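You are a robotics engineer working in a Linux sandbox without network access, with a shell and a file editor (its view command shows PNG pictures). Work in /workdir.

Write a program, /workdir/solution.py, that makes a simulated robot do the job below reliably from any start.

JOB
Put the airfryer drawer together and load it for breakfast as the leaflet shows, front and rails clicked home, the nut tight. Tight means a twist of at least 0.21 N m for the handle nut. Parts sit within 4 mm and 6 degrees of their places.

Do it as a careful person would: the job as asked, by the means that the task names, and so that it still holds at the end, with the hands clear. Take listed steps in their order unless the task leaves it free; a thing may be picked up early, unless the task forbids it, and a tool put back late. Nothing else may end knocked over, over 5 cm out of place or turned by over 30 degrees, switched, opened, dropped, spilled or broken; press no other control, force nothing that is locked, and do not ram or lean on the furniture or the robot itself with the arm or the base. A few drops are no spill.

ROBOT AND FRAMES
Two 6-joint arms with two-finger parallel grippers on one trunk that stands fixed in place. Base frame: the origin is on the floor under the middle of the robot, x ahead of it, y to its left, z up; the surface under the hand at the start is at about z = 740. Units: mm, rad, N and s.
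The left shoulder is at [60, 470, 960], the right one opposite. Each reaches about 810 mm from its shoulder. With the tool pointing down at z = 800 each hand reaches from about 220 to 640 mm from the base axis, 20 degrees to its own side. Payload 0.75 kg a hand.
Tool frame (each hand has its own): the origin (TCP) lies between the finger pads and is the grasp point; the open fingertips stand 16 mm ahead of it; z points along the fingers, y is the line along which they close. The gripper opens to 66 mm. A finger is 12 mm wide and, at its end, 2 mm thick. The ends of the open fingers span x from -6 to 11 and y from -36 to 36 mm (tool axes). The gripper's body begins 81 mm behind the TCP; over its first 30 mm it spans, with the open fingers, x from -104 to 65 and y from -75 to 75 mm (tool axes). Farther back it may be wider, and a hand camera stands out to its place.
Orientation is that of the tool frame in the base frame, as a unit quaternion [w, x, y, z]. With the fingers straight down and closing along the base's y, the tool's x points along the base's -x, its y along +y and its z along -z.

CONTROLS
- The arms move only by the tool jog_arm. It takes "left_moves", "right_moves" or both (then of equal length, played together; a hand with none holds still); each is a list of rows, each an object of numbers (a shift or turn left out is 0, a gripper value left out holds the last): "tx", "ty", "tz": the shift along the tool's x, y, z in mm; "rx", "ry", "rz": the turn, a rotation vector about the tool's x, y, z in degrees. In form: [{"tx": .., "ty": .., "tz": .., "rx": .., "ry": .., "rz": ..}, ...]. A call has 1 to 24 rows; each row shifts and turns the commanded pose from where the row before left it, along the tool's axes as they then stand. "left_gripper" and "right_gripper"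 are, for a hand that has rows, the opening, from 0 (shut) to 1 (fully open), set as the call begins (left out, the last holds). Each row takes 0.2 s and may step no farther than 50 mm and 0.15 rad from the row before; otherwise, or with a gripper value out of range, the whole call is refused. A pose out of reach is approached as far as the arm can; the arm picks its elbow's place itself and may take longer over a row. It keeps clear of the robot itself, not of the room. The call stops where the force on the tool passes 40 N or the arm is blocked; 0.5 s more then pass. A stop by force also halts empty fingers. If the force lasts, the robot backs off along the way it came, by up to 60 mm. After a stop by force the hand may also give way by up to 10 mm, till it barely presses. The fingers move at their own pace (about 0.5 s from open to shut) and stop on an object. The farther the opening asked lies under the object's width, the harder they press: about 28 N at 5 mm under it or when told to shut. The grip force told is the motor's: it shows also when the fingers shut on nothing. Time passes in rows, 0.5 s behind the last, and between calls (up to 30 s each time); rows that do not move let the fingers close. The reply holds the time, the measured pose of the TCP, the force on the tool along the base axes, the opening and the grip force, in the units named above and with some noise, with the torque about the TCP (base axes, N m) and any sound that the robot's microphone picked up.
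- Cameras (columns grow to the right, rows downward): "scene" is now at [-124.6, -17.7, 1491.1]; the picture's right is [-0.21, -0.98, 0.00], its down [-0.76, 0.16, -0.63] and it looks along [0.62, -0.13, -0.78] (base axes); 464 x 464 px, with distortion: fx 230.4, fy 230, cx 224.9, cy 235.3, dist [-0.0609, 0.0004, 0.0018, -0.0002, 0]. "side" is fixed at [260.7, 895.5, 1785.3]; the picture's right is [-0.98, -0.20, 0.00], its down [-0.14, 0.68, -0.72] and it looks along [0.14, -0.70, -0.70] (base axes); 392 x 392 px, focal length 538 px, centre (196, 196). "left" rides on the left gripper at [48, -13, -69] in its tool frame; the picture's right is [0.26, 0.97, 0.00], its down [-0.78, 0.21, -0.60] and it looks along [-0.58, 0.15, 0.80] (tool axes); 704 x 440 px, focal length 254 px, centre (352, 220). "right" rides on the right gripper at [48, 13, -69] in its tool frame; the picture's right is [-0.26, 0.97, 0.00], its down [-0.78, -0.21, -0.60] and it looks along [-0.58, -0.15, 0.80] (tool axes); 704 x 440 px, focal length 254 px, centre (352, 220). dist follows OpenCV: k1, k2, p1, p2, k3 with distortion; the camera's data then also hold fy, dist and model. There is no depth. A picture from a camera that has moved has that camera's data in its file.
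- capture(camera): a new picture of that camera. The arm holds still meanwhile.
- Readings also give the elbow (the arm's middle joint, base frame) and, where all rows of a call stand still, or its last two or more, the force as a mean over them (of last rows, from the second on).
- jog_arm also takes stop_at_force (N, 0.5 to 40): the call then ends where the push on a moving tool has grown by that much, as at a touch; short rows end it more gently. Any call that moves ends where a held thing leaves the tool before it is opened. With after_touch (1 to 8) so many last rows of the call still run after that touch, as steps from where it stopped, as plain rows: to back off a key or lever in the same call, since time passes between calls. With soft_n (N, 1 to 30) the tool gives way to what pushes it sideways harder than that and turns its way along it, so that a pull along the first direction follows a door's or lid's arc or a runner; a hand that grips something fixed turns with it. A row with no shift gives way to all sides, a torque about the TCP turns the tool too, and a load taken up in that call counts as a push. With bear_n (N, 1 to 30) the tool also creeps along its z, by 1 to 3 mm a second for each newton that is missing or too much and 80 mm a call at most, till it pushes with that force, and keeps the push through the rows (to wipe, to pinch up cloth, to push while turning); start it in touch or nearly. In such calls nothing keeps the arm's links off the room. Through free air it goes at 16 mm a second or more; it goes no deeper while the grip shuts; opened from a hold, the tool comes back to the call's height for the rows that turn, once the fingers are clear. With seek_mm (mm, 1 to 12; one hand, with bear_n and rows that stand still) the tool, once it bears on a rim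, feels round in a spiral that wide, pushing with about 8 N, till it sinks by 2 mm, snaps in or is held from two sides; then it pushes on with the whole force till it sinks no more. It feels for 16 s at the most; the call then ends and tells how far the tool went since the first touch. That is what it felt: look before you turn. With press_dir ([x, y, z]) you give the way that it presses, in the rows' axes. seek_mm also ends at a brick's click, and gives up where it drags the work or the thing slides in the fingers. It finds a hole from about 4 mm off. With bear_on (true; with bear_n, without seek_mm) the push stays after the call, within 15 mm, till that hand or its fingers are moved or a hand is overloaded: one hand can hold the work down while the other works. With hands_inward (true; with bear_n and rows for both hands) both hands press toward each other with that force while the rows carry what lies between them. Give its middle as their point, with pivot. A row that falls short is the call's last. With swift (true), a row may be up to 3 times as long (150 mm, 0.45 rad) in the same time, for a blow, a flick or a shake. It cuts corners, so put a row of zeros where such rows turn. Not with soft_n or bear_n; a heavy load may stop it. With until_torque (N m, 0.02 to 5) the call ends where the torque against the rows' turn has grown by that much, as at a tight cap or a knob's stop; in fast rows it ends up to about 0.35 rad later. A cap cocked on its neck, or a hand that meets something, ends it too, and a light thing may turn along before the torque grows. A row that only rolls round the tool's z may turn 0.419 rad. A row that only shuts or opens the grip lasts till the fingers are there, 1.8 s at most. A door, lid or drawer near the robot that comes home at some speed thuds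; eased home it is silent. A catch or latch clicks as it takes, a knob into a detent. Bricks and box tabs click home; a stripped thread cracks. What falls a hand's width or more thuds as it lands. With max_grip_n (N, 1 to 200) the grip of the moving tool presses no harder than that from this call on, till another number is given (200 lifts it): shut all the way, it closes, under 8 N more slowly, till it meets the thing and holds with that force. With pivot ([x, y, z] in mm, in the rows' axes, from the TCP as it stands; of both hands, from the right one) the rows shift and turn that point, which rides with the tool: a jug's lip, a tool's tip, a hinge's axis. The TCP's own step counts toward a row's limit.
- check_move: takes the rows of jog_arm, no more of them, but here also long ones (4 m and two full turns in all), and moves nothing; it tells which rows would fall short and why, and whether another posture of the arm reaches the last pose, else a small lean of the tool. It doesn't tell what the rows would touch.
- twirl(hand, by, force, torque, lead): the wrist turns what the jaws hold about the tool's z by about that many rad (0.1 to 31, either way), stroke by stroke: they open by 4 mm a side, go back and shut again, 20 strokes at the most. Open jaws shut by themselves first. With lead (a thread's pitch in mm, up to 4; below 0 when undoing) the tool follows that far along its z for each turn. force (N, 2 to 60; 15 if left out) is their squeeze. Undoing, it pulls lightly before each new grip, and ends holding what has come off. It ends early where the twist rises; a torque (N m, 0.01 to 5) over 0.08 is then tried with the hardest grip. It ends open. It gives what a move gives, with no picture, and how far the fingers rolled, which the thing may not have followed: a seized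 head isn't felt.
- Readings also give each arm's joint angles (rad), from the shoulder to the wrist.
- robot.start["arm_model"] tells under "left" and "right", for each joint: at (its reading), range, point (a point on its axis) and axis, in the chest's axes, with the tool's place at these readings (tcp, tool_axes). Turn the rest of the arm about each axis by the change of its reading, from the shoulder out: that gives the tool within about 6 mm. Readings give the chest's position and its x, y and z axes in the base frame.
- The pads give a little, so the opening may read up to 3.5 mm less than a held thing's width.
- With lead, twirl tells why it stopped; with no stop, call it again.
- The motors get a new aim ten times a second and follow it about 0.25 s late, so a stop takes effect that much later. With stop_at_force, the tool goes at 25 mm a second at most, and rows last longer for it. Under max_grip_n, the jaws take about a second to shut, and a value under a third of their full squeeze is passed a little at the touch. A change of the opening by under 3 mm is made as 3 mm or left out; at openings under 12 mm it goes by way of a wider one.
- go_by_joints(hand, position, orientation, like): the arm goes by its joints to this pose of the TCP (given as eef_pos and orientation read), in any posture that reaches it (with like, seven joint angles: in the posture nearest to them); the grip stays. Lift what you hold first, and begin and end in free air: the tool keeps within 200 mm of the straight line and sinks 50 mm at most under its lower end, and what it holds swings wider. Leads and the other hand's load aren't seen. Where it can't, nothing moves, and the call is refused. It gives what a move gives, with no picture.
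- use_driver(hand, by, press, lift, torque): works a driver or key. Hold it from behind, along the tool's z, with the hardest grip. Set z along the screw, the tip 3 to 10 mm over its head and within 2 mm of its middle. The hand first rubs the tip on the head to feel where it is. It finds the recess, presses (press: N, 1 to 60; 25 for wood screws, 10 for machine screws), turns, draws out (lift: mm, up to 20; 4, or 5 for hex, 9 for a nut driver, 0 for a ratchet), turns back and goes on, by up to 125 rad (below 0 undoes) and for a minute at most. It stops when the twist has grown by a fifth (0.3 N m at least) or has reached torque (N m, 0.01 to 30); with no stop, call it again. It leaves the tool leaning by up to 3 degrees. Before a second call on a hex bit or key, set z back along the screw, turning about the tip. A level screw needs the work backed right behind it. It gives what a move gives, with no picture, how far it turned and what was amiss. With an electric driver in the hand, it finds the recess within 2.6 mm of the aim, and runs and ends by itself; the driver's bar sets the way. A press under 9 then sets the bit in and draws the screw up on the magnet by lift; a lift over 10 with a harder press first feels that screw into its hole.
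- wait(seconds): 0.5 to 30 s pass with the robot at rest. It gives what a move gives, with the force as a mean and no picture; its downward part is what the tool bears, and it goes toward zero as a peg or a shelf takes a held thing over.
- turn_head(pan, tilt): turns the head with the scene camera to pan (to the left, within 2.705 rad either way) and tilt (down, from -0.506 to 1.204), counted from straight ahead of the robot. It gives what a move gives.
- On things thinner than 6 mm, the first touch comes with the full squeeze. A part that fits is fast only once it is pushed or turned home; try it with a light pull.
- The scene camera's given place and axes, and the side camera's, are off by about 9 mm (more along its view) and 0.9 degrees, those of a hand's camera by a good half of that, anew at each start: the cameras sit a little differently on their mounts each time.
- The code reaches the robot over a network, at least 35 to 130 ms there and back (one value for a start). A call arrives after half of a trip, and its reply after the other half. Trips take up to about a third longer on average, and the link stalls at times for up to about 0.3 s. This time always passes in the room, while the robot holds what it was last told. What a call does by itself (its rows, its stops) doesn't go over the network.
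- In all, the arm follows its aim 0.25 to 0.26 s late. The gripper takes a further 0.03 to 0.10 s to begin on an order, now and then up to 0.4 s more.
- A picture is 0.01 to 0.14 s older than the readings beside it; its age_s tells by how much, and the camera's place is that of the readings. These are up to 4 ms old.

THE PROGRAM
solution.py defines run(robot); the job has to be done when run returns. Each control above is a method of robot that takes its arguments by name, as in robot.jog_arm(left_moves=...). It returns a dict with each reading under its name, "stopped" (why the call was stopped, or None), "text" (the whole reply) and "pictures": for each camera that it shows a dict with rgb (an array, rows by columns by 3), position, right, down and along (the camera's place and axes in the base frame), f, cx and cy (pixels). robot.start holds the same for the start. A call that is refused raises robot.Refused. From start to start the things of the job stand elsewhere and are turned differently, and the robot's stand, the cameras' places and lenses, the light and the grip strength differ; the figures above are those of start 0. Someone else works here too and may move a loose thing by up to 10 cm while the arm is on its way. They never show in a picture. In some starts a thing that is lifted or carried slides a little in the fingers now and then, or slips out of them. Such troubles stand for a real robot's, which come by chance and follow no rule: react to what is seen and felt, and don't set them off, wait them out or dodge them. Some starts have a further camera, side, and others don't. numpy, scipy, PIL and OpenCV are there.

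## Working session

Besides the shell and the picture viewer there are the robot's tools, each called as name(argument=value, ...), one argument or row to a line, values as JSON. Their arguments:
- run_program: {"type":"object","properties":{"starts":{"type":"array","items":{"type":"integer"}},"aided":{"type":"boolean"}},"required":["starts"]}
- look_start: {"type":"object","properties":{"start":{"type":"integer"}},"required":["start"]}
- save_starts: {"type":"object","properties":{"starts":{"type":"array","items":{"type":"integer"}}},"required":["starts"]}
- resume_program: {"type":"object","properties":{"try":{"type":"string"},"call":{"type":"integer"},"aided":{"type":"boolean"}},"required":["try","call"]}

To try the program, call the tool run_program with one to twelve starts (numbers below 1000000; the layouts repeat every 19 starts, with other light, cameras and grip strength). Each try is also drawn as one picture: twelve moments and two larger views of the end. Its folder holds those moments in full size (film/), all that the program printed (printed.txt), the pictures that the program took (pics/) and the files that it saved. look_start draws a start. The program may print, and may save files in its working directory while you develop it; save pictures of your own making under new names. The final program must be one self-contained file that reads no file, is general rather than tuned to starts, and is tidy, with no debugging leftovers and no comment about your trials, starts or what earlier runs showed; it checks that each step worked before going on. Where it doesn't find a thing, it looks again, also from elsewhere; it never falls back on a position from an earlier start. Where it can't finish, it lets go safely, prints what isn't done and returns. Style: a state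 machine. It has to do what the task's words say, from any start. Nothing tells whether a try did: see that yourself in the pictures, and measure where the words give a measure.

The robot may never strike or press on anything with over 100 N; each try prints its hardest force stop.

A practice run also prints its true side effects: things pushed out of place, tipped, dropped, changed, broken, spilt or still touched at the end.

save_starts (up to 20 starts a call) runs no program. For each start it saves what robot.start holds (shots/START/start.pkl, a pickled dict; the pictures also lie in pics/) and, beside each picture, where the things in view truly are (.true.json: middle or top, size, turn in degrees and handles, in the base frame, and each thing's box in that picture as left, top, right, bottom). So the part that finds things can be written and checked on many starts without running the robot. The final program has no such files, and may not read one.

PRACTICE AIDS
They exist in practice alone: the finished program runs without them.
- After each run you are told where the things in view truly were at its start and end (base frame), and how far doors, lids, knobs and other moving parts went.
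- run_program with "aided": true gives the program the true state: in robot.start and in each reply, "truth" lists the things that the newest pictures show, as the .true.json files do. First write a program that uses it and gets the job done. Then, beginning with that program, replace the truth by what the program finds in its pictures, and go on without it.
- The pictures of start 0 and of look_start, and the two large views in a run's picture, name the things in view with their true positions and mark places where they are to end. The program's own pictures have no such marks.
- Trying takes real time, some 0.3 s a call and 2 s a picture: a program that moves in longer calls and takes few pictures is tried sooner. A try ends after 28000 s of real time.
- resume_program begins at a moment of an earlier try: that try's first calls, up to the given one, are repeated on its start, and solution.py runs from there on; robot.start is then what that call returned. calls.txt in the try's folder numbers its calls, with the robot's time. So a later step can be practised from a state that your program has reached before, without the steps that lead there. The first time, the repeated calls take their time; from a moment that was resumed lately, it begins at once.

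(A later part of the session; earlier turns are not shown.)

```bash
cd /workdir; cat src/m_job.py
```

```text
# ---------------------------------------------------------------- the job

SURVEY = ((130, -10, 460), (330, -20, 340), (90, -90, 330), (90, 90, 360))
MOST_STEPS, MOST_TROUBLES, MOST_SEARCHES, MOST_MISSES, MOST_PECKS, MOST_DRAGS, MOST_STROKES = 900, 50, 6, 2, 4, 8, 150


class Job:
    """The job as a state machine: each state is a method that does one step, checks it, and names the next."""

    def __init__(self, robot):
        self.world = World(robot)
        left, right = (Worker(self.world, hand) for hand in self.world.hands.values())
        left.mate, right.mate = right, left
        self.workers = {left.hand: left, right.hand: right}
        self.state, self.plan, self.way, self.fixed, self.arranged = self.get_ready, None, None, [self.world.board], False
        self.steps = self.troubles = self.surveys = self.drags = self.pecks = self.strokes = self.inspections = 0

    def step(self):
        self.steps += 1
        try:
            self.state = self.state()
        except Trouble as trouble:
            self.troubles += 1
            print(f'{self.state.__name__}: {trouble}')
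            self.state = self.recover
        if self.state and (self.steps > MOST_STEPS or self.troubles > MOST_TROUBLES):
            self.state = self.finish

    @property
    def holder(self):
        return next((worker for worker in self.workers.values() if worker.hand.held), None)

    def nearest(self, place):
        """The hands that hold nothing, the one nearer to a place first."""
        free = [worker for worker in self.workers.values() if not worker.hand.held]
        return sorted(free, key=lambda worker: np.linalg.norm(worker.arm.shoulder - place))

    def loose_parts(self):
        return [part for part in self.world.parts if part.parent is None]

    # finding the parts

    def get_ready(self):
        """Takes the hands aside, and lets each camera learn its place from the fingers."""
        world = self.world
        try_seats(world)
        for worker in self.workers.values():
            worker.park()
        for hand in world.hands.values():
            for width, fitter, subject in ((30., acquire, world), (OPEN, fit, world.known)):
                hand.arm.grip(width)
                fitter(subject, world.take(hand), {hand: finger_edges(hand.arm.width, hand.camera.local[:3, 3])})
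        picture = world.take()
        find_board(world, picture)
        take_stock(world, picture, [world.pan, world.front, world.nut, *world.moulds, *world.spits])
        return self.survey

    def survey(self):
        """Each hand looks over its half of the board, from other places each time."""
        world = self.world
        scatter, self.surveys = min(90., 45. * self.surveys), self.surveys + 1
        for worker in self.nearest(CENTRE):
            worker.mate.park()
            for x, y, distance in SURVEY:
                B, (dx, dy) = world.board.T, world.rng.uniform(-scatter, scatter, 2)
                if worker.face(apply(B, (worker.arm.sign * x + dx, y + dy, 10)), distance, (90, 78, 66, 54), B[:3, 0]):
                    take_stock(world, world.take(worker.hand), self.loose_parts())
        return self.find_ledge if world.pan.found else self.decide

    def find_ledge(self):
        """Looks down beside the ends of the pan until it is plain which of them has the ledge."""
        world = self.world
        for end in (150, -150, 200, -200):
            if world.pan.votes >= 2:
                break
            place = apply(world.pan.T, (end, 0, 10))
            worker = self.nearest(place)[0]
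            worker.mate.park()
            if worker.face(place, 300):
                take_stock(world, world.take(worker.hand), [])
        return self.decide

    def search(self):
        """Looks for a part where it was last, with one hand and then the other, and else all over the board."""
        world, part = self.world, self.wanted()
        part.searches += 1
        workers = self.nearest(part.middle)
        if part.best is None or part.searches > len(workers):
            part.found = part.doubted = False
            return self.survey
        worker, place = workers[part.searches - 1], np.r_[part.middle[:2], BOARD_TOP + 20]
        worker.mate.park()
        if worker.face(place, 240 + part.shape.radius, (90, 78, 66, 54)):
            worker.look()
            take_white(world, worker.picture)
            part.doubted = False
            share = worker.share(part)
            part.found = bool(find(world, worker.picture, part, place, 220, max(FAIR, share + .02))) or share > FAIR
        return self.decide

    def wanted(self):
        """A part that has to be looked for: one that isn't needed yet is sought less long."""
        for part in self.world.parts:
            if part.found and not part.doubted:
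                part.searches = 0
            elif part.searches < (MOST_SEARCHES if part in (self.world.pan, self.next_part()) else 3):
                return part
        return None

    def next_part(self):
        return next((part for part in self.world.leaflet if not part.seated), None)

    # choosing the next step

    def decide(self):
        world, part = self.world, self.next_part()
        if self.wanted():
            return self.search
        if not world.pan.found:
            return self.finish
        if self.holder:
            return self.think_again
        if not self.arranged:
            return self.arrange
        if world.nut.seated and not world.nut_tight:
            return self.tighten
        if part is None:
            return self.inspect
        if not part.found:
            return self.finish
        self.plan = plan_fitting(world, part)
        if self.plan is None:
            self.arranged = False
            raise Trouble(f'there is no way to put the {part.name} in')
        return self.fetch

    def think_again(self):
        """Plans anew for a part that is still held after some trouble; if it keeps missing, it is taken afresh."""
        world, part = self.world, self.holder.hand.held
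        fitting = self.arranged and part is self.next_part() and part.misses < MOST_MISSES
        self.plan = plan_fitting(world, part) if fitting else None
        self.plan = self.plan or plan_clearing(world, part, [world.pan.T] if self.arranged else self.way)
        if self.plan is None:
            raise Trouble(f'there is no place for the {part.name}')
        return self.deliver

    def arrange(self):
        """Clears the way of the pan, and drags it to where both hands can work in it."""
        self.way, blockers = plan_drag(self.world, self.fixed)
        if blockers:
            self.plan = plan_clearing(self.world, blockers[0], self.way) if blockers[0].detours < 3 else None
            if self.plan is None:
                self.fixed.append(blockers[0])
            return self.fetch if self.plan else self.arrange
        if len(self.way) > 1 and self.drags < MOST_DRAGS:
            return self.drag
        self.arranged = True
        self.world.share_out()
        return self.decide

    def drag(self):
        pan = self.world.pan
        hand, grasp, poses = plan_pull(self.world, self.way)
        worker = self.workers[hand]
        worker.mate.park()
        self.drags += 1
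        if worker.approach(pan, grasp, pan.T) and not self.wanted():
            worker.close_on(pan, grasp)
            worker.drag(poses)
            worker.put_down()
            pan.doubted = True
        return self.decide

    # taking a part to its place

    def fetch(self):
        plan, worker = self.plan, self.workers[self.plan.hand]
        worker.mate.park()
        if not worker.approach(plan.part, plan.grasp, plan.start):
            return self.decide
        nearly_home = plan.final and not plan.second and plan.part.parent and not plan.part.seat.feel
        worker.close_on(plan.part, plan.grasp)
        if nearly_home and apart(plan.part.T, plan.part.seat.T) < 12 and plan.part.seat.height(plan.part) < 4:
            return self.set_right
        worker.rise()
        return self.deliver

    def deliver(self):
        return self.hand_over if self.plan.second else self.fit_in if self.plan.final else self.set_down

    def hand_over(self):
        plan, giver = self.plan, self.holder
        taker = giver.mate
        taker.park()
        giver.carry(plan.meeting)
        taker.approach(plan.part, plan.second, plan.part.T)
        taker.close_on(plan.part, plan.second)
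        giver.arm.grip(giver.hand.grasp.opening)
        giver.hand.held = giver.hand.grasp = plan.second = None
        plan.hand = taker.hand
        giver.withdraw(45.)
        giver.park()
        taker.check_hold()
        return self.deliver

    def set_down(self):
        worker, part, target = self.holder, self.plan.part, self.plan.target
        worker.carry(lifted(target, 25))
        worker.line_up(lambda: lifted(target, 10), 3., 2)
        worker.lower(lifted(target, -1.5))
        worker.put_down()
        part.detours, part.misses = part.detours + 1, 0
        worker.spot(part)
        return self.decide

    def fit_in(self):
        """Brings the held part over its seat, with the other hand's camera on it where its own doesn't show enough."""
        world, worker, part = self.world, self.holder, self.plan.part
        seat = part.seat
        part.misses += 1
        if worker.reaches_seat():
            worker.carry(seat.T @ seat.waiting)
        if not worker.reaches_seat():
            part.misses = MOST_MISSES
            raise Trouble(f'the seat is out of reach as the {part.name} is held')
        if part is world.front or vagueness(world, worker.picture, part, seat.base) > seat.play + .1:
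            worker.mate.watch(part, seat.base)
            worker.look_both()
        if world.pan.doubted:
            raise Trouble('the pan is not where it was')
        self.pecks = 0
        return self.insert

    def insert(self):
        """Lines the part up and lowers it into its seat. If it is held up, it tries again, and at last feels for the way in."""
        worker, part = self.holder, self.plan.part
        seat = part.seat
        self.pecks += 1
        for height in np.arange(seat.entry + 5, 20, -25) if seat.entry > 40 else (seat.entry + 5,):
            if worker.line_up(lambda: lifted(seat.T, height), seat.play) > 4:
                raise Trouble(f'the {part.name} does not come into line with its seat')
        self.world.rig.heard = ''
        worker.sink()
        if seat.height(part) > seat.caught and seat.feel and self.pecks > 1:
            worker.press(seat.push or 6., seek_mm=seat.feel)
        if seat.height(part) < seat.caught:
            return self.push_home if seat.push else self.release
        if self.pecks >= MOST_PECKS:
            raise Trouble(f'the {part.name} does not find the way into its seat')
        worker.advance(lifted(worker.hand.T, seat.entry + 4 - seat.height(part)), 4.)
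        return self.insert

    def push_home(self):
        worker, part = self.holder, self.plan.part
        for force in part.seat.push + np.array([0, 6, 10]):
            if 'click' not in self.world.rig.heard:
                worker.press(float(force))
        if 'click' not in self.world.rig.heard:
            raise Trouble(f'the {part.name} did not click home')
        return self.release

    def set_right(self):
        """Shifts a part that lies in its seat, but askew."""
        worker, seat = self.holder, self.plan.part.seat
        worker.check_hold()
        worker.line_up(lambda: lifted(seat.goal, 2.), 1.)
        worker.sink()
        return self.release

    def release(self):
        worker, part = self.holder, self.plan.part
        seat, T = part.seat, worker.let_go()
        part.put(seat.local if seat.push else inv(seat.base.T) @ T, spread(.3, .3) if seat.push else spread(1.5, 2.), seat.base)
        worker.withdraw()
        return self.check

    def check(self):
        """Sees whether the part sits in its place, now that the hand is off it. The moulds may have shifted the plate."""
        world, worker, part = self.world, self.workers[self.plan.hand], self.plan.part
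        worker.look_both()
        if worker.share(part) < .5:
            worker.spot(part)
        part.seated = self.sits(part)
        if not part.seated:
            raise Trouble(f'the {part.name} does not sit in its place')
        if part in world.moulds and all(mould.seated for mould in world.moulds):
            world.plate.seated = self.sits(world.plate)
        return self.decide

    def sits(self, part):
        """The handle droops until its nut is tight, and the nut begins above its place. The plate counts with its moulds."""
        world = self.world
        part.turn_like(part.seat.T)
        shift = part.middle - apply(part.seat.T, part.kind.middle)
        turn = np.linalg.norm(rotvec((inv(part.seat.T) @ part.T)[:3, :3]) * [1, part.kind.name != 'spit', 1]) / DEG
        if part in (world.handle, world.nut):
            return np.linalg.norm(shift) < 8 and turn < 12
        riders = [mould.middle - mould.seat.goal[:3, 3] for mould in world.moulds if mould.parent is part and mould.seated]
        return max(np.hypot(*each[:2]) for each in [shift] + riders) < 3. and abs(shift[2]) < 4.5 and turn < 5

    # the nut

    def tighten(self):
        """Runs the nut down with light strokes, pulls it up with firm ones, and tries its twist."""
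        world = self.world
        grips = nut_grips(world.nut.seat.T)
        _, worker, way = min(((strain(hand, grips)[way], worker, way) for hand, worker in self.workers.items() for way in (0, 1)),
                             key=lambda option: option[0])
        worker.mate.park()
        worker.arm.grip(NUT_OPENING)
        worker.travel(backed(worker.nut_grip(way), 45))
        worker.look()
        worker.come_to(backed(worker.nut_grip(way), 25), 1.)
        worker.advance(worker.nut_grip(way), 5.)
        while not world.nut_tight:
            stops = 0
            while stops < 2:
                if self.strokes >= MOST_STROKES:
                    worker.withdraw()
                    return self.finish
                if self.strokes % 5 == 0:
                    worker.centre_on_nut(way)
                self.strokes += 1
                stops += worker.stroke(way, 15., .12, 2)
            for _ in range(5):
                worker.stroke(way, 200., .34, 10)
                worker.centre_on_nut(way)
            world.nut_tight = worker.stroke(way, 200., .25, 10)
        worker.withdraw()
        return self.decide

    # the end, and trouble

    def inspect(self):
        """Looks over the loaded drawer from above, and takes up again what doesn't sit in its place."""
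        world = self.world
        worker = self.nearest(world.pan.middle)[0]
        worker.mate.park()
        self.inspections += 1
        for spit in world.spits:
            spit.loosen(spread((1., 3., .5), .5))
        if worker.face(world.pan.middle, 300):
            worker.look()
            for part in world.leaflet:
                if part in worker.seen and worker.seen[part].amount > 25:
                    part.doubted = worker.share(part) < .4
                    part.seated = self.sits(part) and not part.doubted
        return self.decide if self.next_part() and self.inspections < 4 else self.finish

    def recover(self):
        """Gets the hands clear of whatever they were at; a part that is still held stays so."""
        for worker in self.workers.values():
            hand = worker.hand
            if hand.held is self.world.pan:
                worker.put_down()
                self.world.pan.doubted = True
            elif hand.held:
                worker.check_hold()
                worker.rise()
            else:
                worker.withdraw(50.)
        return self.decide

    def finish(self):
        """Sets down what is still held, takes the hands clear, and tells what isn't done."""
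        world = self.world
        for worker in self.workers.values():
            if worker.hand.held:
                with contextlib.suppress(Trouble):
                    self.plan = plan_clearing(world, worker.hand.held, [world.pan.T])
                    if self.plan and not self.plan.second:
                        self.set_down()
            with contextlib.suppress(Trouble):
                if worker.hand.held:
                    worker.feel_down()
                    worker.put_down()
                worker.park()
        left = [part.name for part in world.leaflet if not part.seated] + ['tightening the nut'] * (not world.nut_tight)
        print('Not done: ' + ', '.join(left) if left else 'The drawer is put together and loaded.')
        return None


def run(robot):
    job = Job(robot)
    while job.state:
        job.step()
```

```bash
cd /workdir; cat src/l_hands.py src/d_arm.py
```

```text
# ---------------------------------------------------------------- taking parts and setting them down

STANDOFF, NUT_SWING, NUT_OPENING = 85., 14 * DEG, 36.


class Worker(Mover):
    """A hand that takes parts and sets them down, watching them through its camera."""

    def __init__(self, world, hand):
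        super().__init__(world, hand)
        self.mate, self.picture, self.seen, self.watching = None, None, {}, False

    # looking

    def look(self):
        """Takes a picture and fits all things to it; a loose part that doesn't show where it should is doubted."""
        self.picture = self.world.take(self.hand)
        self.seen = track(self.world, self.picture)
        for thing, sighting in self.seen.items():
            if thing.parent is None and thing is not self.world.board and sighting.amount > 20:
                thing.doubted = sighting.share < (FAIR if thing.doubted else .3)

    def look_both(self):
        if self.mate.watching:
            self.mate.look()
        self.look()

    def share(self, thing):
        return self.seen[thing].share if thing in self.seen else 0.

    def spot(self, part):
        """Makes sure of a part before the hand; a loose one may have been moved."""
        world = self.world
        self.look()
        if part.parent:
            sure = regain(world, self.picture, part, spread(4., 3.)) > .45
        else:
            take_white(world, self.picture)
            sure = find(world, self.picture, part, part.middle, 120, max(FAIR, self.share(part) + .02)) or self.share(part) > .5
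        part.doubted = not sure
        if not sure:
            raise Trouble(f'the {part.name} is not where it was')
        if not part.carried:
            weigh_ends(world, self.picture, part)

    def park(self):
        self.watching = False
        super().park()

    def watch(self, part, base):
        self.watching = super().watch(part, base)

    # holding

    def pinches(self, grasp):
        return max(1., grasp.width - 5) < self.arm.width < grasp.width + 3

    def doubt_hold(self, sigma=spread((1., .3, 1.), (2., 3., 1.))):
        """The held part may have moved in the fingers."""
        part = self.hand.held
        part.loosen(hinged(sigma, part.local[:3, 3] - PAD))
        self.hand.catch_up(.15)

    def check_hold(self):
        """Makes sure that the part is still in the fingers, and sees how it sits there."""
        part = self.hand.held
        self.doubt_hold()
        self.look()
        share = self.share(part)
        if share < .62:
            share = regain(self.world, self.picture, part, hinged(spread((4., .4, 5.), (4., 10., 2.)), part.local[:3, 3] - PAD))
        if not self.pinches(self.hand.grasp) or share < .3:
            self.lose_hold()
            raise Trouble(f'the {part.name} has left the fingers')

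    def lose_hold(self):
        part = self.hand.held
        part.put(part.T, spread(4., 4.))
        part.found, part.votes, self.hand.held, self.hand.grasp = False, 0., None, None

    def approach(self, part, grasp, start):
        """Goes before a part that was at start, and tells whether it still is."""
        self.arm.grip(grasp.opening)
        self.travel(backed(start @ grasp.T, STANDOFF))
        self.spot(part)
        part.turn_like(start)
        return apart(part.T, start) < 12

    def close_on(self, part, grasp):
        hand, start = self.hand, part.T
        self.advance(backed(part.T @ grasp.T, 25), 10.)
        self.look()
        if part in self.seen and self.share(part) < .3:
            part.doubted = True
            raise Trouble(f'the {part.name} is no longer before the fingers')
        self.come_to(backed(part.T @ grasp.T, 20), 1.)
        self.advance(part.T @ grasp.T, 5.)
        self.come_to(part.T @ grasp.T, 1.2, 2)
        self.arm.grip(0, grasp.squeeze)
        if not self.pinches(grasp):
            self.arm.grip(grasp.opening)
            part.doubted = True
            raise Trouble(f'the fingers did not get the {part.name}')
        local = inv(hand.T) @ part.T
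        point, R = apply(local, grasp.point) * [1, 0, 1], rot(np.cross(local[:3, :3] @ grasp.T[:3, 1], EY)) @ local[:3, :3]
        part.put(pose(point - R @ grasp.point, R), hinged(spread((1.5, .4, 1.5), (2., 3., 1.)), -R @ grasp.point), hand)
        hand.held, hand.grasp, part.seated = part, grasp, False

    def advance(self, goal, step, settle=True):
        stopped = self.glide(goal, step, settle)
        if stopped:
            raise Trouble(f'the {self.arm.side} hand was stopped: {stopped}')

    def rise(self):
        """Lifts the held part off what it lies on, or out of its seat."""
        part = self.hand.held
        over_seat = (inv(part.seat.T) @ part.T)[:3, 3]
        height = max(30., part.seat.entry + 15 - over_seat[2]) if np.linalg.norm(over_seat[:2]) < 30 else 30.
        self.advance(lifted(self.hand.T, height), 6.)
        self.check_hold()

    def drag(self, poses):
        """Slides the held pan through poses, at the height at which it stands."""
        hand, path = self.hand, [self.arm.q]
        tools = [hand.T] + [lifted(T @ inv(at_rest(self.world, hand.held)) @ hand.T, 1.) for T in poses]
        for A, B in zip(tools, tools[1:]):
            for share in np.linspace(0, 1, int(apart(A, B) / 7) + 2)[1:]:
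                path.append(hand.joints_for(blend(A, B, share), path[-1]))
        stopped = self.arm.follow(path[1:], settle=True)
        if stopped:
            raise Trouble(f'the pan was stopped on its way: {stopped}')

    def tool_for(self, T):
        return T @ inv(self.hand.held.local)

    def reaches_seat(self):
        """Whether the arm can bring the part to its seat as it now sits in the fingers."""
        seat = self.hand.held.seat
        tools = [self.tool_for(lifted(seat.T, height)) for height in (0, seat.entry + 5)]
        return all(self.arm.reaches(T, self.hand.joints_for(T)) for T in tools)

    def carry(self, T):
        self.travel(self.tool_for(T))
        self.check_hold()

    def line_up(self, target, within=1.2, tries=3):
        """Brings the held part to a pose that is told anew after each look; tells how far off it stays, its height counting less."""
        part = self.hand.held
        for _ in range(tries):
            self.come_to(self.tool_for(target()), .9 * within, 3)
            if self.mate.watching:
                self.mate.look()
            self.check_hold()
            off = apart(lifted(part.T, .7 * (target()[2, 3] - part.T[2, 3])), target())
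            if off < within:
                break
        return off

    def lower(self, T):
        self.advance(self.tool_for(T), 3., settle=False)

    def sink(self):
        """Lowers the held part into its seat in short steps, until it stays behind. Once it is in, it draws a loose base along."""
        part = self.hand.held
        seat, bias = part.seat, self.arm.bias.copy()
        for height in np.arange(seat.height(part) - 3, -7, -3):
            self.lower(lifted(seat.T if height > seat.entry - 7 else seat.goal, height))
            behind = seat.height(part) - height
            if behind < 1.5:
                bias = self.arm.bias.copy()
            elif behind > 3.5:
                break
        self.arm.bias = bias
        self.touched(.5)

    def press(self, force, **how):
        self.arm.bear(force, self.hand.T[:3, :3].T @ -UP, **how)
        self.touched(1.)

    def touched(self, share):
        """The held part has borne on its base, which may have given way; looks how they stand now."""
        world, base = self.world, self.hand.held.seat.base
        world.pan.loosen(share * spread((3., 3., 0), (0, 0, 1.5)))
        if base is world.plate:
            base.loosen(spread((2., 2., 0), (0, 0, 1.)))
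            for mould in world.moulds:
                if mould.parent is base:
                    mould.loosen(spread((.7, .7, 0), 0))
        self.check_hold()

    def feel_down(self):
        """Lowers the held part until it meets something."""
        part = self.hand.held
        self.glide(lifted(self.hand.T, TABLE_TOP - apply(part.T, part.shape.all)[:, 2].min()), 4., False, stop_at_force=8.)

    def let_go(self):
        """Opens the fingers as far as they have room, and tells where the part was then."""
        hand, grasp = self.hand, self.hand.grasp
        T, near = hand.held.T, self.world.obstacles(but=[hand])
        widths = np.arange(min(OPEN, grasp.width + (18 if grasp.inside else 30)), grasp.release, -3)
        self.arm.grip(next((width for width in widths if all(
            self.world.clear(hand_bodies(backed(hand.T, way), width), near, 3.) for way in (0, 25, 50))), grasp.release))
        hand.held = hand.grasp = None
        hand.catch_up(.1)
        return T

    def put_down(self):
        """Leaves the held part standing where it is."""
        part = self.hand.held
        self.let_go()
        T = at_rest(self.world, part)
        part.put(T, resting_doubt(self.world, part, T))
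        self.withdraw()

    def withdraw(self, way=60.):
        self.glide(backed(self.hand.T, way), 10.)

    # turning the nut

    def centre_on_nut(self, way):
        """Looks at the nut, and puts the open fingers about it for a stroke."""
        world = self.world
        world.pan.loosen(spread((1.5, 1.5, .1), (.1, .1, .7)))
        world.nut.loosen(spread((.1, .1, .6), .3))
        world.handle.loosen(spread((.1, .1, .4), (.4, .8, 1.5)))
        self.look()
        if self.share(world.nut) < .3:
            raise Trouble('the nut is not between the fingers')
        self.come_to(self.nut_grip(way), 1.)

    def nut_grip(self, way):
        world = self.world
        height = (inv(world.nut.seat.T) @ world.nut.T)[2, 3]
        return nut_grips(lifted(world.nut.seat.T, height))[way] @ pose(R=rz(-NUT_SWING))

    def stroke(self, way, squeeze, torque, steps):
        """Turns the nut by one short stroke, and tells whether that ended at the given twist."""
        arm = self.arm
        stopped = arm.roll(0, squeeze, 5, 2 * NUT_SWING, steps, until_torque=torque)
        if stopped:
            arm.grip(NUT_OPENING)
            self.centre_on_nut(way)
        elif arm.roll(NUT_OPENING, 200., 2, -2 * NUT_SWING, 2):
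            raise Trouble('the fingers caught beside the nut')
        return 'torque' in (stopped or '')
# ---------------------------------------------------------------- an arm: kinematics and friction

UPPER_ARM, FOREARM, HAND = np.array([59.55, 0., 300.]), 300., 199.8
UPPER, CROOK, REACH = np.linalg.norm(UPPER_ARM), np.arctan2(UPPER_ARM[0], UPPER_ARM[2]), 598.
JOINT_LOW = np.array([-3., -1.75, .1, -2.6, .12, -3.])
JOINT_HIGH = np.array([3., 1.18, 3.05, 2.6, 2.15, 3.])
DOWN = np.diag([-1., 1., -1.])
OPEN = 66.


class Trouble(Exception):
    """A step didn't go as planned."""


class Arm:
    """One arm, in the terms of its own readings. Its moves allow for the sag and the friction of its joints."""

    def __init__(self, rig, side):
        self.rig, self.side = rig, side
        self.sign = 1 if side == 'right' else -1
        self.shoulder = np.array([60., -470. * self.sign, 960.])
        self.q, self.width, self.fresh = None, OPEN, False
        self.aim, self.bias, self.in_step = None, np.zeros(6), False

    def chain(self, q):
        """The tool's pose, and the axis of each joint with a point on it."""
        R0 = rz(q[0])
        R1 = R0 @ ry(q[1])
        R2 = R1 @ ry(q[2])
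        R3 = R2 @ rz(q[3])
        R4 = R3 @ ry(q[4])
        elbow = self.shoulder + R1 @ UPPER_ARM
        wrist = elbow + R2[:, 2] * FOREARM
        return (pose(wrist + R4[:, 2] * HAND, R4 @ rz(q[5])),
                np.array([UP, R0[:, 1], R0[:, 1], R2[:, 2], R3[:, 1], R4[:, 2]]),
                np.array([self.shoulder, self.shoulder, elbow, wrist, wrist, wrist]))

    def forward(self, q):
        return self.chain(q)[0]

    def forearm(self, T):
        q = self.solve(T)
        return pose(self.shoulder + rz(q[0]) @ ry(q[1]) @ UPPER_ARM, rz(q[0]) @ ry(q[1] + q[2]))

    def stretch(self, T):
        """How far the wrist is from the shoulder with the tool at T, which may be many poses."""
        return np.linalg.norm(T[..., :3, 3] - T[..., :3, 2] * HAND - self.shoulder, axis=-1)

    def solve(self, T, near=None):
        """The joint angles that put the tool at T; the rolls may pass their limits to stay near the given angles."""
        x, y, z = np.moveaxis(T[..., :3, 3] - T[..., :3, 2] * HAND - self.shoulder, -1, 0)
        bend = np.arccos(np.clip((x * x + y * y + z * z - UPPER ** 2 - FOREARM ** 2) / (2 * UPPER * FOREARM), -1, 1))
        q0, q2 = np.arctan2(y, x), bend + CROOK
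        q1 = np.arctan2(np.hypot(x, y), z) - CROOK - np.arctan2(FOREARM * np.sin(bend), UPPER + FOREARM * np.cos(bend))
        c0, s0, c, s = (f(a)[..., None] for a in (q0, q1 + q2) for f in (np.cos, np.sin))
        out, aside, up = c0 * T[..., 0, :3] + s0 * T[..., 1, :3], c0 * T[..., 1, :3] - s0 * T[..., 0, :3], T[..., 2, :3]
        under, along = c * out - s * up, s * out + c * up
        q = np.stack([q0, q1, q2, np.arctan2(aside[..., 2], under[..., 2]), np.arccos(np.clip(along[..., 2], -1, 1)),
                      np.arctan2(along[..., 1], -along[..., 0])], -1)
        return q if near is None else near + wrap(q - near)

    @staticmethod
    def span(q):
        """How far the wrist is from the shoulder at these joint angles."""
        return np.sqrt(UPPER ** 2 + FOREARM ** 2 + 2 * UPPER * FOREARM * np.cos(np.maximum(q[..., 2] - CROOK, 0)))

    def reaches(self, T, q, spare=0.):
        return max(self.stretch(T) - 4, self.span(q)) < REACH - spare and np.all(q > JOINT_LOW) and np.all(q < JOINT_HIGH)

    def read(self, reply):
        self.q = self.solve(pose(reply[self.side + '_eef_pos'], from_quaternion(reply[self.side + '_orientation'])))
        self.width, self.fresh = reply[self.side + '_grip_width'], True

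    def slack(self, q):
        """How far each joint's aim lies from it in the middle of its friction, and the half width of that."""
        upper, fore, hand = np.sin(q[1] + .196), np.sin(q[1] + q[2]), np.hypot(*self.forward(q)[:2, 2])
        shoulder, elbow = 21.5 * upper + 6.5 * fore + 3.3 * hand, 9 * fore + 4 * hand
        return (np.array([0, -shoulder, -elbow, 0, -3, 0]) / 1000,
                np.array([4.5, 4.6 + .38 * abs(shoulder), 6, 2.3, 1.2, 4.5]) / 1000)

    def rows_to(self, aims):
        """The rows that take the command through these joint angles."""
        rows = []
        for aim in aims:
            whole = between(self.forward(self.aim), self.forward(aim))
            n = int(max(np.linalg.norm(whole[:3]) / 45, np.linalg.norm(whole[3:]) / .14)) + 1
            for q in np.linspace(self.aim, aim, n + 1)[1:]:
                step = inv(self.forward(self.aim)) @ self.forward(q)
                values = np.r_[step[:3, 3], rotvec(step[:3, :3]) / DEG]
                rows.append(dict(zip(('tx', 'ty', 'tz', 'rx', 'ry', 'rz'), map(float, values))))
                self.aim = q
        return rows

    def jog(self, rows, **how):
        """Plays rows; tells why they were stopped, if they were."""
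        for k in range(0, len(rows), 24):
            stopped = self.rig.call('jog_arm', **{self.side + '_moves': rows[k:k + 24]}, **how)['stopped']
            if stopped:
                self.lose_step()
                return stopped
        return None

    def follow(self, path, settle=False, **how):
        """Goes through the joint angles of path. With settle, the joints end in the middle of their friction."""
        lean, last, aims = np.zeros(6), self.q, []
        for q in path:
            lean = np.clip(lean + (q - last) / .002, -1, 1)
            sag, band = self.slack(q)
            aims.append(q + sag + self.bias + band * lean)
            last = q
        if settle:
            aims += [aims[-1], aims[-1], aims[-1] - band * lean * [1, 1, 1, 0, 0, 0]]
        start = self.q
        stopped = self.jog(self.rows_to(aims), **how)
        if not stopped:
            moved = np.abs(self.q - start) > .002
            self.bias += np.where(moved, .6, .3) * np.clip(path[-1] - self.q, -.03, .03) * [1, 1, 1, .5, .5, .5]
        return stopped

    def lose_step(self):
        """A stop leaves the command at the measured pose."""
        self.aim, self.in_step = self.q, False

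    def fall_in_step(self):
        """Gives the arm an absolute command for the place where it is, which ends any push."""
        bias = self.bias * self.in_step
        aim = self.q + self.slack(self.q)[0] + bias
        T = self.forward(aim)
        like = np.insert(aim * [self.sign, 1, 1, self.sign, 1, self.sign], 2, 0)
        try:
            self.rig.call('go_by_joints', hand=self.side, position=T[:3, 3].tolist(),
                          orientation=to_quaternion(T[:3, :3]), like=like.tolist())
            self.aim, self.bias, self.in_step = aim, bias, True
        except Trouble:
            self.in_step = False

    def bear(self, force, way, rows=6, **how):
        """Lets the tool creep along a way in its own axes until it presses with force, and eases off again."""
        self.rig.call('jog_arm', **{self.side + '_moves': [{'tz': 0}] * rows}, bear_n=force, press_dir=way.tolist(), **how)
        self.aim = self.q
        self.fall_in_step()

    def grip(self, width, squeeze=200., rows=({'tz': 0},), **how):
        return self.jog(list(rows), **{self.side + '_gripper': float(np.clip(width / OPEN, 0, 1))}, max_grip_n=squeeze, **how)

    def roll(self, width, squeeze, wait, angle, steps, **how):
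        """Sets the grip, waits some rows for the fingers, and turns the tool about its own z."""
        self.aim = self.aim + [0, 0, 0, 0, 0, angle]
        return self.grip(width, squeeze, [{'tz': 0}] * wait + [{'rz': float(angle / DEG / steps)}] * steps, **how)


class Rig:
    """The robot: both arms, and what its microphone has heard."""

    def __init__(self, robot):
        self.robot, self.heard = robot, ''
        self.arms = {side: Arm(self, side) for side in ('left', 'right')}
        for arm in self.arms.values():
            arm.read(robot.start)
            arm.aim = arm.q + arm.slack(arm.q)[0]

    def call(self, control, **arguments):
        try:
            reply = getattr(self.robot, control)(**arguments)
        except self.robot.Refused as refusal:
            raise Trouble(f'{control} was refused: {refusal}')
        for arm in self.arms.values():
            if arm.side + '_eef_pos' in reply:
                arm.read(reply)
        self.heard += str(reply.get('heard') or '')
        return reply
```

```bash
cd /workdir; cat src/a_geom.py src/c_parts.py src/e_world.py
```

```text
import contextlib
import heapq
import itertools

import cv2
import numpy as np
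from scipy.spatial import ConvexHull
from scipy.spatial.transform import Rotation

DEG = np.pi / 180
EX, EY, UP = np.eye(3)


# ---------------------------------------------------------------- poses

def rot(v):
    """Rotation matrix of a rotation vector."""
    return cv2.Rodrigues(np.asarray(v, float))[0]


def rotvec(R):
    """Rotation vector of a rotation matrix."""
    v = np.array([R[2, 1] - R[1, 2], R[0, 2] - R[2, 0], R[1, 0] - R[0, 1]]) / 2
    s, c = np.linalg.norm(v), (np.trace(R) - 1) / 2
    if s < 1e-5 and c < 0:
        return cv2.Rodrigues(np.ascontiguousarray(R))[0].ravel()
    return v * (np.arctan2(s, c) / s) if s > 1e-12 else v


def rx(a):
    c, s = np.cos(a), np.sin(a)
    return np.array([[1, 0, 0], [0, c, -s], [0, s, c]])


def ry(a):
    c, s = np.cos(a), np.sin(a)
    return np.array([[c, 0, s], [0, 1, 0], [-s, 0, c]])


def rz(a):
    c, s = np.cos(a), np.sin(a)
    return np.array([[c, -s, 0], [s, c, 0], [0, 0, 1]])


def pose(p=(0, 0, 0), R=np.eye(3)):
    T = np.eye(4)
    T[:3, :3], T[:3, 3] = R, p
    return T


def inv(T):
    return pose(-T[:3, :3].T @ T[:3, 3], T[:3, :3].T)


def apply(T, points):
    return np.asarray(points, float) @ T[:3, :3].T + T[:3, 3]


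def nudge(T, d):
    """T shifted by d[:3] and turned about its own origin by d[3:], both along the base's axes."""
    return pose(T[:3, 3] + d[:3], rot(d[3:]) @ T[:3, :3])


def between(A, B):
    """The nudge that takes A to B."""
    return np.r_[B[:3, 3] - A[:3, 3], rotvec(B[:3, :3] @ A[:3, :3].T)]


def skew(v):
    return np.array([[0, -v[2], v[1]], [v[2], 0, -v[0]], [-v[1], v[0], 0]])


def unit(v):
    v = np.asarray(v, float)
    return v / np.maximum(np.linalg.norm(v, axis=-1, keepdims=True), 1e-12)


def wrap(a, period=2 * np.pi):
    return (a + period / 2) % period - period / 2


def yaw_of(T):
    return np.arctan2(T[1, 0], T[0, 0])


def square_up(M):
    """The rotation matrix nearest to M."""
    U, _, V = np.linalg.svd(M)
    return U @ V


def from_quaternion(q):
    q = unit(q)
    return np.eye(3) + 2 * q[0] * skew(q[1:]) + 2 * skew(q[1:]) @ skew(q[1:])


def to_quaternion(R):
    v = rotvec(R)
    a = np.linalg.norm(v)
    return [float(x) for x in (np.cos(a / 2), *(unit(v) * np.sin(a / 2)))]


def blend(A, B, t):
    return nudge(A, between(A, B) * t)
# ---------------------------------------------------------------- the parts, each with its origin at its foot

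TABLE_TOP, BOARD_TOP = 740., 748.
BOARD_HALF = np.array([450., 165.])
RACK_MIDDLE, RACK_HALF, RACK_RISE = np.array([345., 0.]), np.array([83., 40.]), 4.


def pan_shape():
    s = Shape(4.).outline(np.vstack([round_rectangle(94.9 - k, 79.9 - k, 11.5 - k, z)
                                     for k, z in ((5.5, 0), (1.6, 1.6), (0, 5.5), (0, 77.7))]), tone=-1)
    for k in (1, -1):
        s.block(box(-86.5, 86.5, k * 79.5, k * 77.5, 3, 77.6)).block(box(k * 94.5, k * 92.5, -71.5, 71.5, 3, 77.6))
        s.solid(box(105.5, 109.5, k * 28.2, k * 51.8, 9.8, 35.4))
        for j in (1, -1):
            s.block([(j * x, k * y, z) for x, y in ((94.5, 71.5), (91.5, 76.5), (86.5, 79.5), (86.5, 77.5), (92.5, 71.5))
                     for z in (3, 77.6)])
            s.block(box(j * 81.2, j * 84.6, k * 77, k * 80, 77.6, 83))
    return s.block(box(-92.5, 92.5, -77.5, 77.5, 2, 3)).solid(box(93, 118, -62, 62, 0, 9.8), tone=-1).done()


def front_shape():
    s = Shape(4.).solid(box(-9.8, 9.7, -84.95, 84.95, -.3, 83.9), tone=-1).solid(box(9, 37.5, -13.5, 13.5, 22.5, 44), tone=-1)
    s.solid(lathe((2.7, 44), (2.7, 74.3), x=26.4, n=12), crease=0)
    return s.mark([(10, y, z) for y, z in ((-80, 72), (80, 72), (80, 79), (-80, 79))], (1, 0, 0), tone=1).done()


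def handle_shape():
    shaft = np.vstack([round_rectangle(12.3 - k, 8.9 - k, 4.8 - k, x, n=4)[:, [2, 0, 1]] + [0, 0, 8.9]
                       for x, k in ((19.6, 0), (80.6, 0), (84, 1.5), (85.4, 4.5))])
    s = Shape(3.).solid(box(-14.5, 20.3, -13.9, 13.9, 0, 17.6), tone=-1).solid(shaft, tone=-1, crease=0)
    s.mark(ring(3.7, 17.6, n=12), tone=-1).mark(ring(3.7, 0, n=12), -UP, tone=-1)
    return s.mark(rectangle(30.4, 78.35, -7.95, 7.95, 17.9), tone=-1).done()


def nut_shape():
    s = Shape(3.).solid(lathe((14.95, 4.3), (14.95, 14.8))).block(lathe((7, 0), (7, 4.3), n=12))
    return s.mark(ring(3.25, 14.8, n=12), tone=-1).mark(ring(3.2, 0, n=12), -UP, tone=-1).done()


def plate_shape():
    s = Shape(4.).solid(box(-88.05, 88.05, -73.1, 73.1, 12, 15)).solid(box(-4.1, 4.1, -14.3, 14.3, 15, 49.8), tone=-1)
    for i, j in itertools.product((1, -1), repeat=2):
        s.mark(ring(21.5, 15, 45 * i, 36.1 * j)).block(box(78 * i, 82 * i, 63 * j, 67 * j, 0, 12))
    return s.done()


def mould_shape():
    s = Shape(3.).solid(lathe((19.7, 0), (20.45, 20)), seam=20).solid(lathe((20.45, 20), (23.9, 39.4)), seam=20)
    return s.mark(ring(21., 39.5)).done()


def rail_shape():
    s = Shape(3.).solid(box(-80, 80, -5.3, 5.3, 0, 16))
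    for a, b in zip((None, -60, -20, 20, 60), (-60, -20, 20, 60, None)):
        side = [(-80, 16), (-80, 26)] if a is None else [(a + 3, 16), (a + 3, 21), (a + 7, 26)]
        side += [(80, 16), (80, 26)] if b is None else [(b - 3, 16), (b - 3, 21), (b - 7, 26)]
        s.solid([(x, y, z) for x, z in side for y in (-1.9, 1.9)])
    return s.done()


def spit_shape():
    """Unlike the other parts, a spit has its origin in the middle of its sausage. Its axis is y."""
    def along_y(*steps, n):
        return lathe(*steps, n=n)[:, [0, 2, 1]]
    s = Shape(4.).solid(along_y(*[(r, k * y) for k in (1, -1) for r, y in ((4, 56.2), (8.5, 53.3), (11.1, 48.5))], n=20), crease=0)
    return s.solid(along_y((1.5, -91.5), (1.5, 99.5), n=8)).solid(along_y((3.7, -108.5), (3.7, -91.5), n=12), tone=-1).done()


def board_shape():
    """The board, with its origin on its top, and the two bars of the rack for the spits."""
    s = Shape(10.).solid(box(-450, 450, -165, 165, -8, 0), crease=0)
    return s.block(box(261, 429, -78.5, -71.5, 0, 23)).block(box(261, 429, 71.5, 78.5, 0, 23)).done()


def finger_shape(k):
    """The finger on the side k of the tool's y, with the grip shut."""
    def section(z, x0, x1, inner, outer):
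        return [(x, k * y, z) for x in (x0, x1) for y in (inner, outer)]
    s = Shape().block(section(16, -3.4, 6.4, 0, 1.8) + section(-28, -19, 15.3, 4.3, 21))
    s.block(section(-28, -19, 15.3, 4.3, 21) + section(-40, -24, 21, 5, 32) + section(-81, -32, 24, 7, 42))
    return s.done()


def wrist_shape():
    s = Shape(10.).block(box(-104, 65, -75, 75, -111, -81)).block(box(-50, 50, -55, 55, -230, -111))
    return s.block(box(32, 66, -30, 30, -85, -62)).done()


FINGERS = {k: finger_shape(k) for k in (1, -1)}
WRIST = wrist_shape()
FOREARM_SHAPE = Shape(25.).block(box(-38, 38, -38, 38, -30, 320)).done()


def hand_bodies(T, width):
    return [(FINGERS[k], T @ pose((0, k * width / 2, 0))) for k in (1, -1)] + [(WRIST, T)]


# Straight edges of a finger as its camera sees them: two ends, and the way from the dark side to the light one.
FINGER_EDGES = np.array([[(6.4, .05, 16), (-3.4, .05, 16), (0, 0, 1)],
                         [(-4.02, .21, 14), (-19.67, 4.48, -30), (-1, 0, 0)],
                         [(6.86, 2.66, 14), (14.69, 19.72, -25), (1, 0, 0)],
                         [(.78, 2.21, -5), (6.51, 4.86, -33), (1, 0, 0)],
                         [(-1.05, 2.24, -5), (-9.85, 4.59, -30), (-1, 0, 0)]])


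class Kind:
    """What is known beforehand of a kind of part.

    spots are points inside it, which have its colour in any picture; rests are the turns in which it can lie on a
    top, each with the period of its look about the vertical (0 where it is round). Some parts look the same from
    both ends but for a dark patch at one of them: badge holds points on that."""

    def __init__(self, name, shape, spots=(), rests=(), middle=None, badge=None):
        self.name, self.shape, self.spots, self.badge = name, shape, np.array(spots, float).reshape(-1, 3), badge
        self.middle = shape.centre if middle is None else np.array(middle, float)
        self.rests = []
        for R, period in rests:
            foot = R @ self.middle * [1, 1, 0] + UP * (shape.all @ R[2]).min()
            self.rests.append((pose(-foot, R), period * DEG))
        self.period = self.rests[0][1] if rests else 2 * np.pi
        self.twins = [pose(R=rz(a)) for a in np.arange(0, 6.28, self.period or np.pi / 12)]
        self.passable = name in ('front', 'handle', 'rail', 'spit')

    def alike(self, A, B, within=3.):
        """Whether two poses put the part in about the same place."""
        ends = self.shape.centre + np.eye(3) * self.shape.radius / 3
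        return min(np.linalg.norm(apply(A @ twin, ends) - apply(B, ends), axis=1).max() for twin in self.twins) < within


UPRIGHT = np.eye(3)
KINDS = {kind.name: kind for kind in (
    Kind('board', board_shape()),
    Kind('pan', pan_shape(), [(x, y, 30) for x in (-70, 0, 70) for y in (-55, 0, 55)], [(UPRIGHT, 360)], (0, 0, 30),
         np.mgrid[104:115:5, -20:21:5, 10:11].reshape(3, -1).T),
    Kind('front', front_shape(), [(0, y, z) for y in (-65, 0, 65) for z in (15, 55)],
                  [(UPRIGHT, 360), (ry(-90 * DEG), 360)], (0, 0, 42)),
    Kind('handle', handle_shape(), [(x, 0, 9) for x in (12, 25, 45, 65, 78)], [(UPRIGHT, 360)]),
    Kind('nut', nut_shape(), [(x, y, 9) for x in (-7, 7) for y in (-7, 7)], [(UPRIGHT, 0)]),
    Kind('plate', plate_shape(), [(0, y, z) for y in (-7, 7) for z in (28, 40)], [(UPRIGHT, 180)]),
    Kind('mould', mould_shape(), [(x, y, z) for x, y, z in ((0, 0, 8), (12, 0, 30), (-12, 0, 30), (0, 12, 30), (0, -12, 30))],
                  [(UPRIGHT, 0)]),
    Kind('rail', rail_shape(), [(x, 0, 9) for x in (-70, -35, 0, 35, 70)], [(UPRIGHT, 180), (rx(90 * DEG), 360)]),
    Kind('spit', spit_shape(), [(0, y, 0) for y in (-44, -22, 0, 22, 44)], [(UPRIGHT, 360)], (0, 0, 0),
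         np.mgrid[0:1, -105:-94:2, 0:1].reshape(3, -1).T))}
# ---------------------------------------------------------------- what is known: one Kalman filter over arms, cameras and parts

CENTRE = np.array([450., 0., 800.])


def spread(shift, turn):
    """Standard deviations of a nudge: mm and degrees, each as one number or three."""
    return np.r_[np.broadcast_to(shift, 3), np.broadcast_to(turn, 3) * DEG]


def hinged(sigma, lever):
    """The errors of a pose whose origin lies at lever from the point about which it may have turned."""
    return np.block([[np.eye(3), -skew(lever)], [np.zeros((3, 3)), np.eye(3)]]) * sigma


def twist(origin, R=np.eye(3)):
    """Turns a nudge about origin, along the axes R, into the same motion about CENTRE along the base's axes."""
    return np.block([[R, skew(origin - CENTRE) @ R], [np.zeros((3, 3)), R]])


class Filter:
    """The errors of all frames as one vector, and its covariance."""

    def __init__(self):
        self.x, self.P = np.zeros(0), np.zeros((0, 0))

    def claim(self, sigma):
        n = len(self.x)
        self.x, self.P = np.pad(self.x, (0, len(sigma))), np.pad(self.P, (0, len(sigma)))
        block = slice(n, len(self.x))
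        self.reset(block, sigma)
        return block

    def reset(self, block, sigma):
        self.x[block] = self.P[block] = self.P[:, block] = 0
        self.loosen(block, sigma)

    def loosen(self, block, sigma):
        """sigma holds standard deviations, or is a matrix with one independent error in each column."""
        self.P[block, block] += sigma @ sigma.T if np.ndim(sigma) == 2 else np.diag(np.square(sigma))

    def fade(self, block, keep, sigma):
        self.x[block] *= keep
        self.P[block] *= keep
        self.P[:, block] *= keep
        self.loosen(block, sigma * np.sqrt(1 - keep ** 2))


class Frame:
    """A pose that is fixed, within some error, in its parent's frame or else in the room."""

    def __init__(self, known, T, sigma, parent=None):
        self.known, self.block = known, known.claim(sigma)
        self.nominal, self.parent = T, parent

    def put(self, T, sigma, parent=None):
        self.nominal, self.parent = T, parent
        self.known.reset(self.block, sigma)

    def loosen(self, sigma):
        self.known.loosen(self.block, sigma)

    @property
    def local(self):
        return nudge(self.nominal, self.known.x[self.block])

    @property
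    def T(self):
        return self.parent.T @ self.local if self.parent else self.local

    def rides_on(self, other):
        return self.parent is other or (isinstance(self.parent, Frame) and self.parent.rides_on(other))

    @property
    def carried(self):
        return isinstance(self.parent, Hand) or (self.parent is not None and self.parent.carried)

    def motion(self):
        """How the frame moves about CENTRE with each entry of the filter's vector."""
        G = self.parent.motion() if self.parent else np.zeros((6, len(self.known.x)))
        G[:, self.block] += twist(self.T[:3, 3], self.parent.T[:3, :3] if self.parent else np.eye(3))
        return G


class Camera(Frame):
    white = np.full(3, 150.)


class Hand:
    """Where an arm's tool truly is: its joints have offsets and give under their load, and a rest changes as it moves."""

    DRIFT = spread(2.2, .45)

    def __init__(self, known, arm):
        self.known, self.arm, self.last, self.parent = known, arm, arm.q, None
        self.held, self.grasp, self.sightings = None, None, 0
        self.offset = known.claim(np.array([1.2, 1.5, 1.5, 2.2, 2.2, 2.8]) * DEG)
        self.give = known.claim(np.array([.02, .5, .4, .3, .4, .2]) * DEG)
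        self.drift = known.claim(self.DRIFT)
        right, down = [-.256 * arm.sign, .9667, 0], [-.7757, -.2054 * arm.sign, -.5967]
        self.mount = pose((47.8, 12.6 * arm.sign, -69.3), square_up(np.c_[right, down, np.cross(right, down)]))
        self.camera = Camera(known, self.mount, spread(5., .4), self)

    def see(self, C):
        """Takes the arm's present place from its camera's, whose offset from the tool's reading it learns meanwhile."""
        if self.arm.fresh:
            self.sightings += 1
            self.mount = blend(self.mount, inv(self.arm.forward(self.arm.q)) @ C, 1 / min(self.sightings, 30))
        self.arm.q, self.arm.fresh = self.arm.solve(C @ inv(self.mount)), False

    def load(self, q):
        """Each joint's load by the arm's weight, about 1 at the most."""
        T, axes, points = self.arm.chain(q)
        weight = apply(T, (-5, 0, -100))
        return np.sum(np.cross(weight - points, -UP) * axes, 1) / [500, 500, 400, 100, 100, 10]

    def error(self, q):
        return self.known.x[self.offset] + self.known.x[self.give] * self.load(q)

    def pose_at(self, q):
        return nudge(self.arm.forward(q + self.error(q)), self.known.x[self.drift])

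    def joints_for(self, T, near=None):
        """The readings at which the tool is truly at T."""
        q = self.arm.solve(nudge(T, -self.known.x[self.drift]), near)
        return q - self.error(q)

    @property
    def T(self):
        return self.pose_at(self.arm.q)

    def motion(self):
        T, axes, points = self.arm.chain(self.arm.q)
        G = np.zeros((6, len(self.known.x)))
        G[:, self.offset] = np.c_[np.cross(axes, CENTRE - points), axes].T
        G[:, self.give] = G[:, self.offset] * self.load(self.arm.q)
        G[:, self.drift] = twist(T[:3, 3])
        return G

    def catch_up(self, unsure=0.):
        """Forgets some of the changing error, by how far the joints have gone and by what else has happened."""
        gone = np.linalg.norm((self.arm.q - self.last) * [1, 1, 1, 1, 1, .5])
        self.known.fade(self.drift, np.exp(-gone ** 2 / 2 - gone / 12 - unsure - .003), self.DRIFT)
        self.last = self.arm.q

    def bodies(self, T=None, width=None):
        """The shapes of the hand and their poses."""
        T, width = self.T if T is None else T, self.arm.width if width is None else width
        return hand_bodies(T, width) + [(FOREARM_SHAPE, self.arm.forearm(T))]


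class Thing(Frame):
    """A part, or the board."""

    def __init__(self, known, kind, colour):
        super().__init__(known, np.eye(4), np.zeros(6))
        self.kind, self.colour, self.shape, self.found = KINDS[kind], colour, KINDS[kind].shape, False
        self.name, self.best, self.votes = f'{colour} {kind}' if kind == 'mould' else kind, None, 0.
        self.seat, self.seated, self.doubted, self.detours, self.misses, self.searches = None, False, False, 0, 0, 0

    @property
    def middle(self):
        return apply(self.T, self.kind.middle)

    def put(self, T, sigma, parent=None):
        super().put(T, sigma, parent)
        self.found = True

    def turn_like(self, T):
        """Of the poses in which it looks the same, takes the one nearest to T."""
        turn, period = yaw_of(inv(self.T) @ T), self.kind.period
        self.nominal = self.nominal @ pose(R=rz(period * round(turn / period) if period else turn))


class Seat:
    """Where a part belongs on its base, how far above that place it first meets the base, and under which height it
    has found its way in.

    Some parts are pushed home with a force, and for some the hand may feel about for the way in. Before it is
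    lined up, a part waits a little aside of its entry, and over it."""

    def __init__(self, base, place, entry, caught, push=0., feel=0., aside=0., over=22., play=1.2):
        self.base, self.local, self.entry, self.caught, self.push, self.feel = base, pose(place), entry, caught, push, feel
        self.waiting, self.play, self.costs = pose((aside, 0, entry + over)), play, None

    @property
    def T(self):
        return self.base.T @ self.local

    @property
    def goal(self):
        """The place once the base is exactly in its own."""
        return self.base.seat.goal @ self.local if self.base.seat else self.T

    def height(self, part):
        return (inv(self.T) @ part.T)[2, 3]

    def on(self, pan_pose):
        return (self.base.seat.on(pan_pose) if self.base.seat else pan_pose) @ self.local
```

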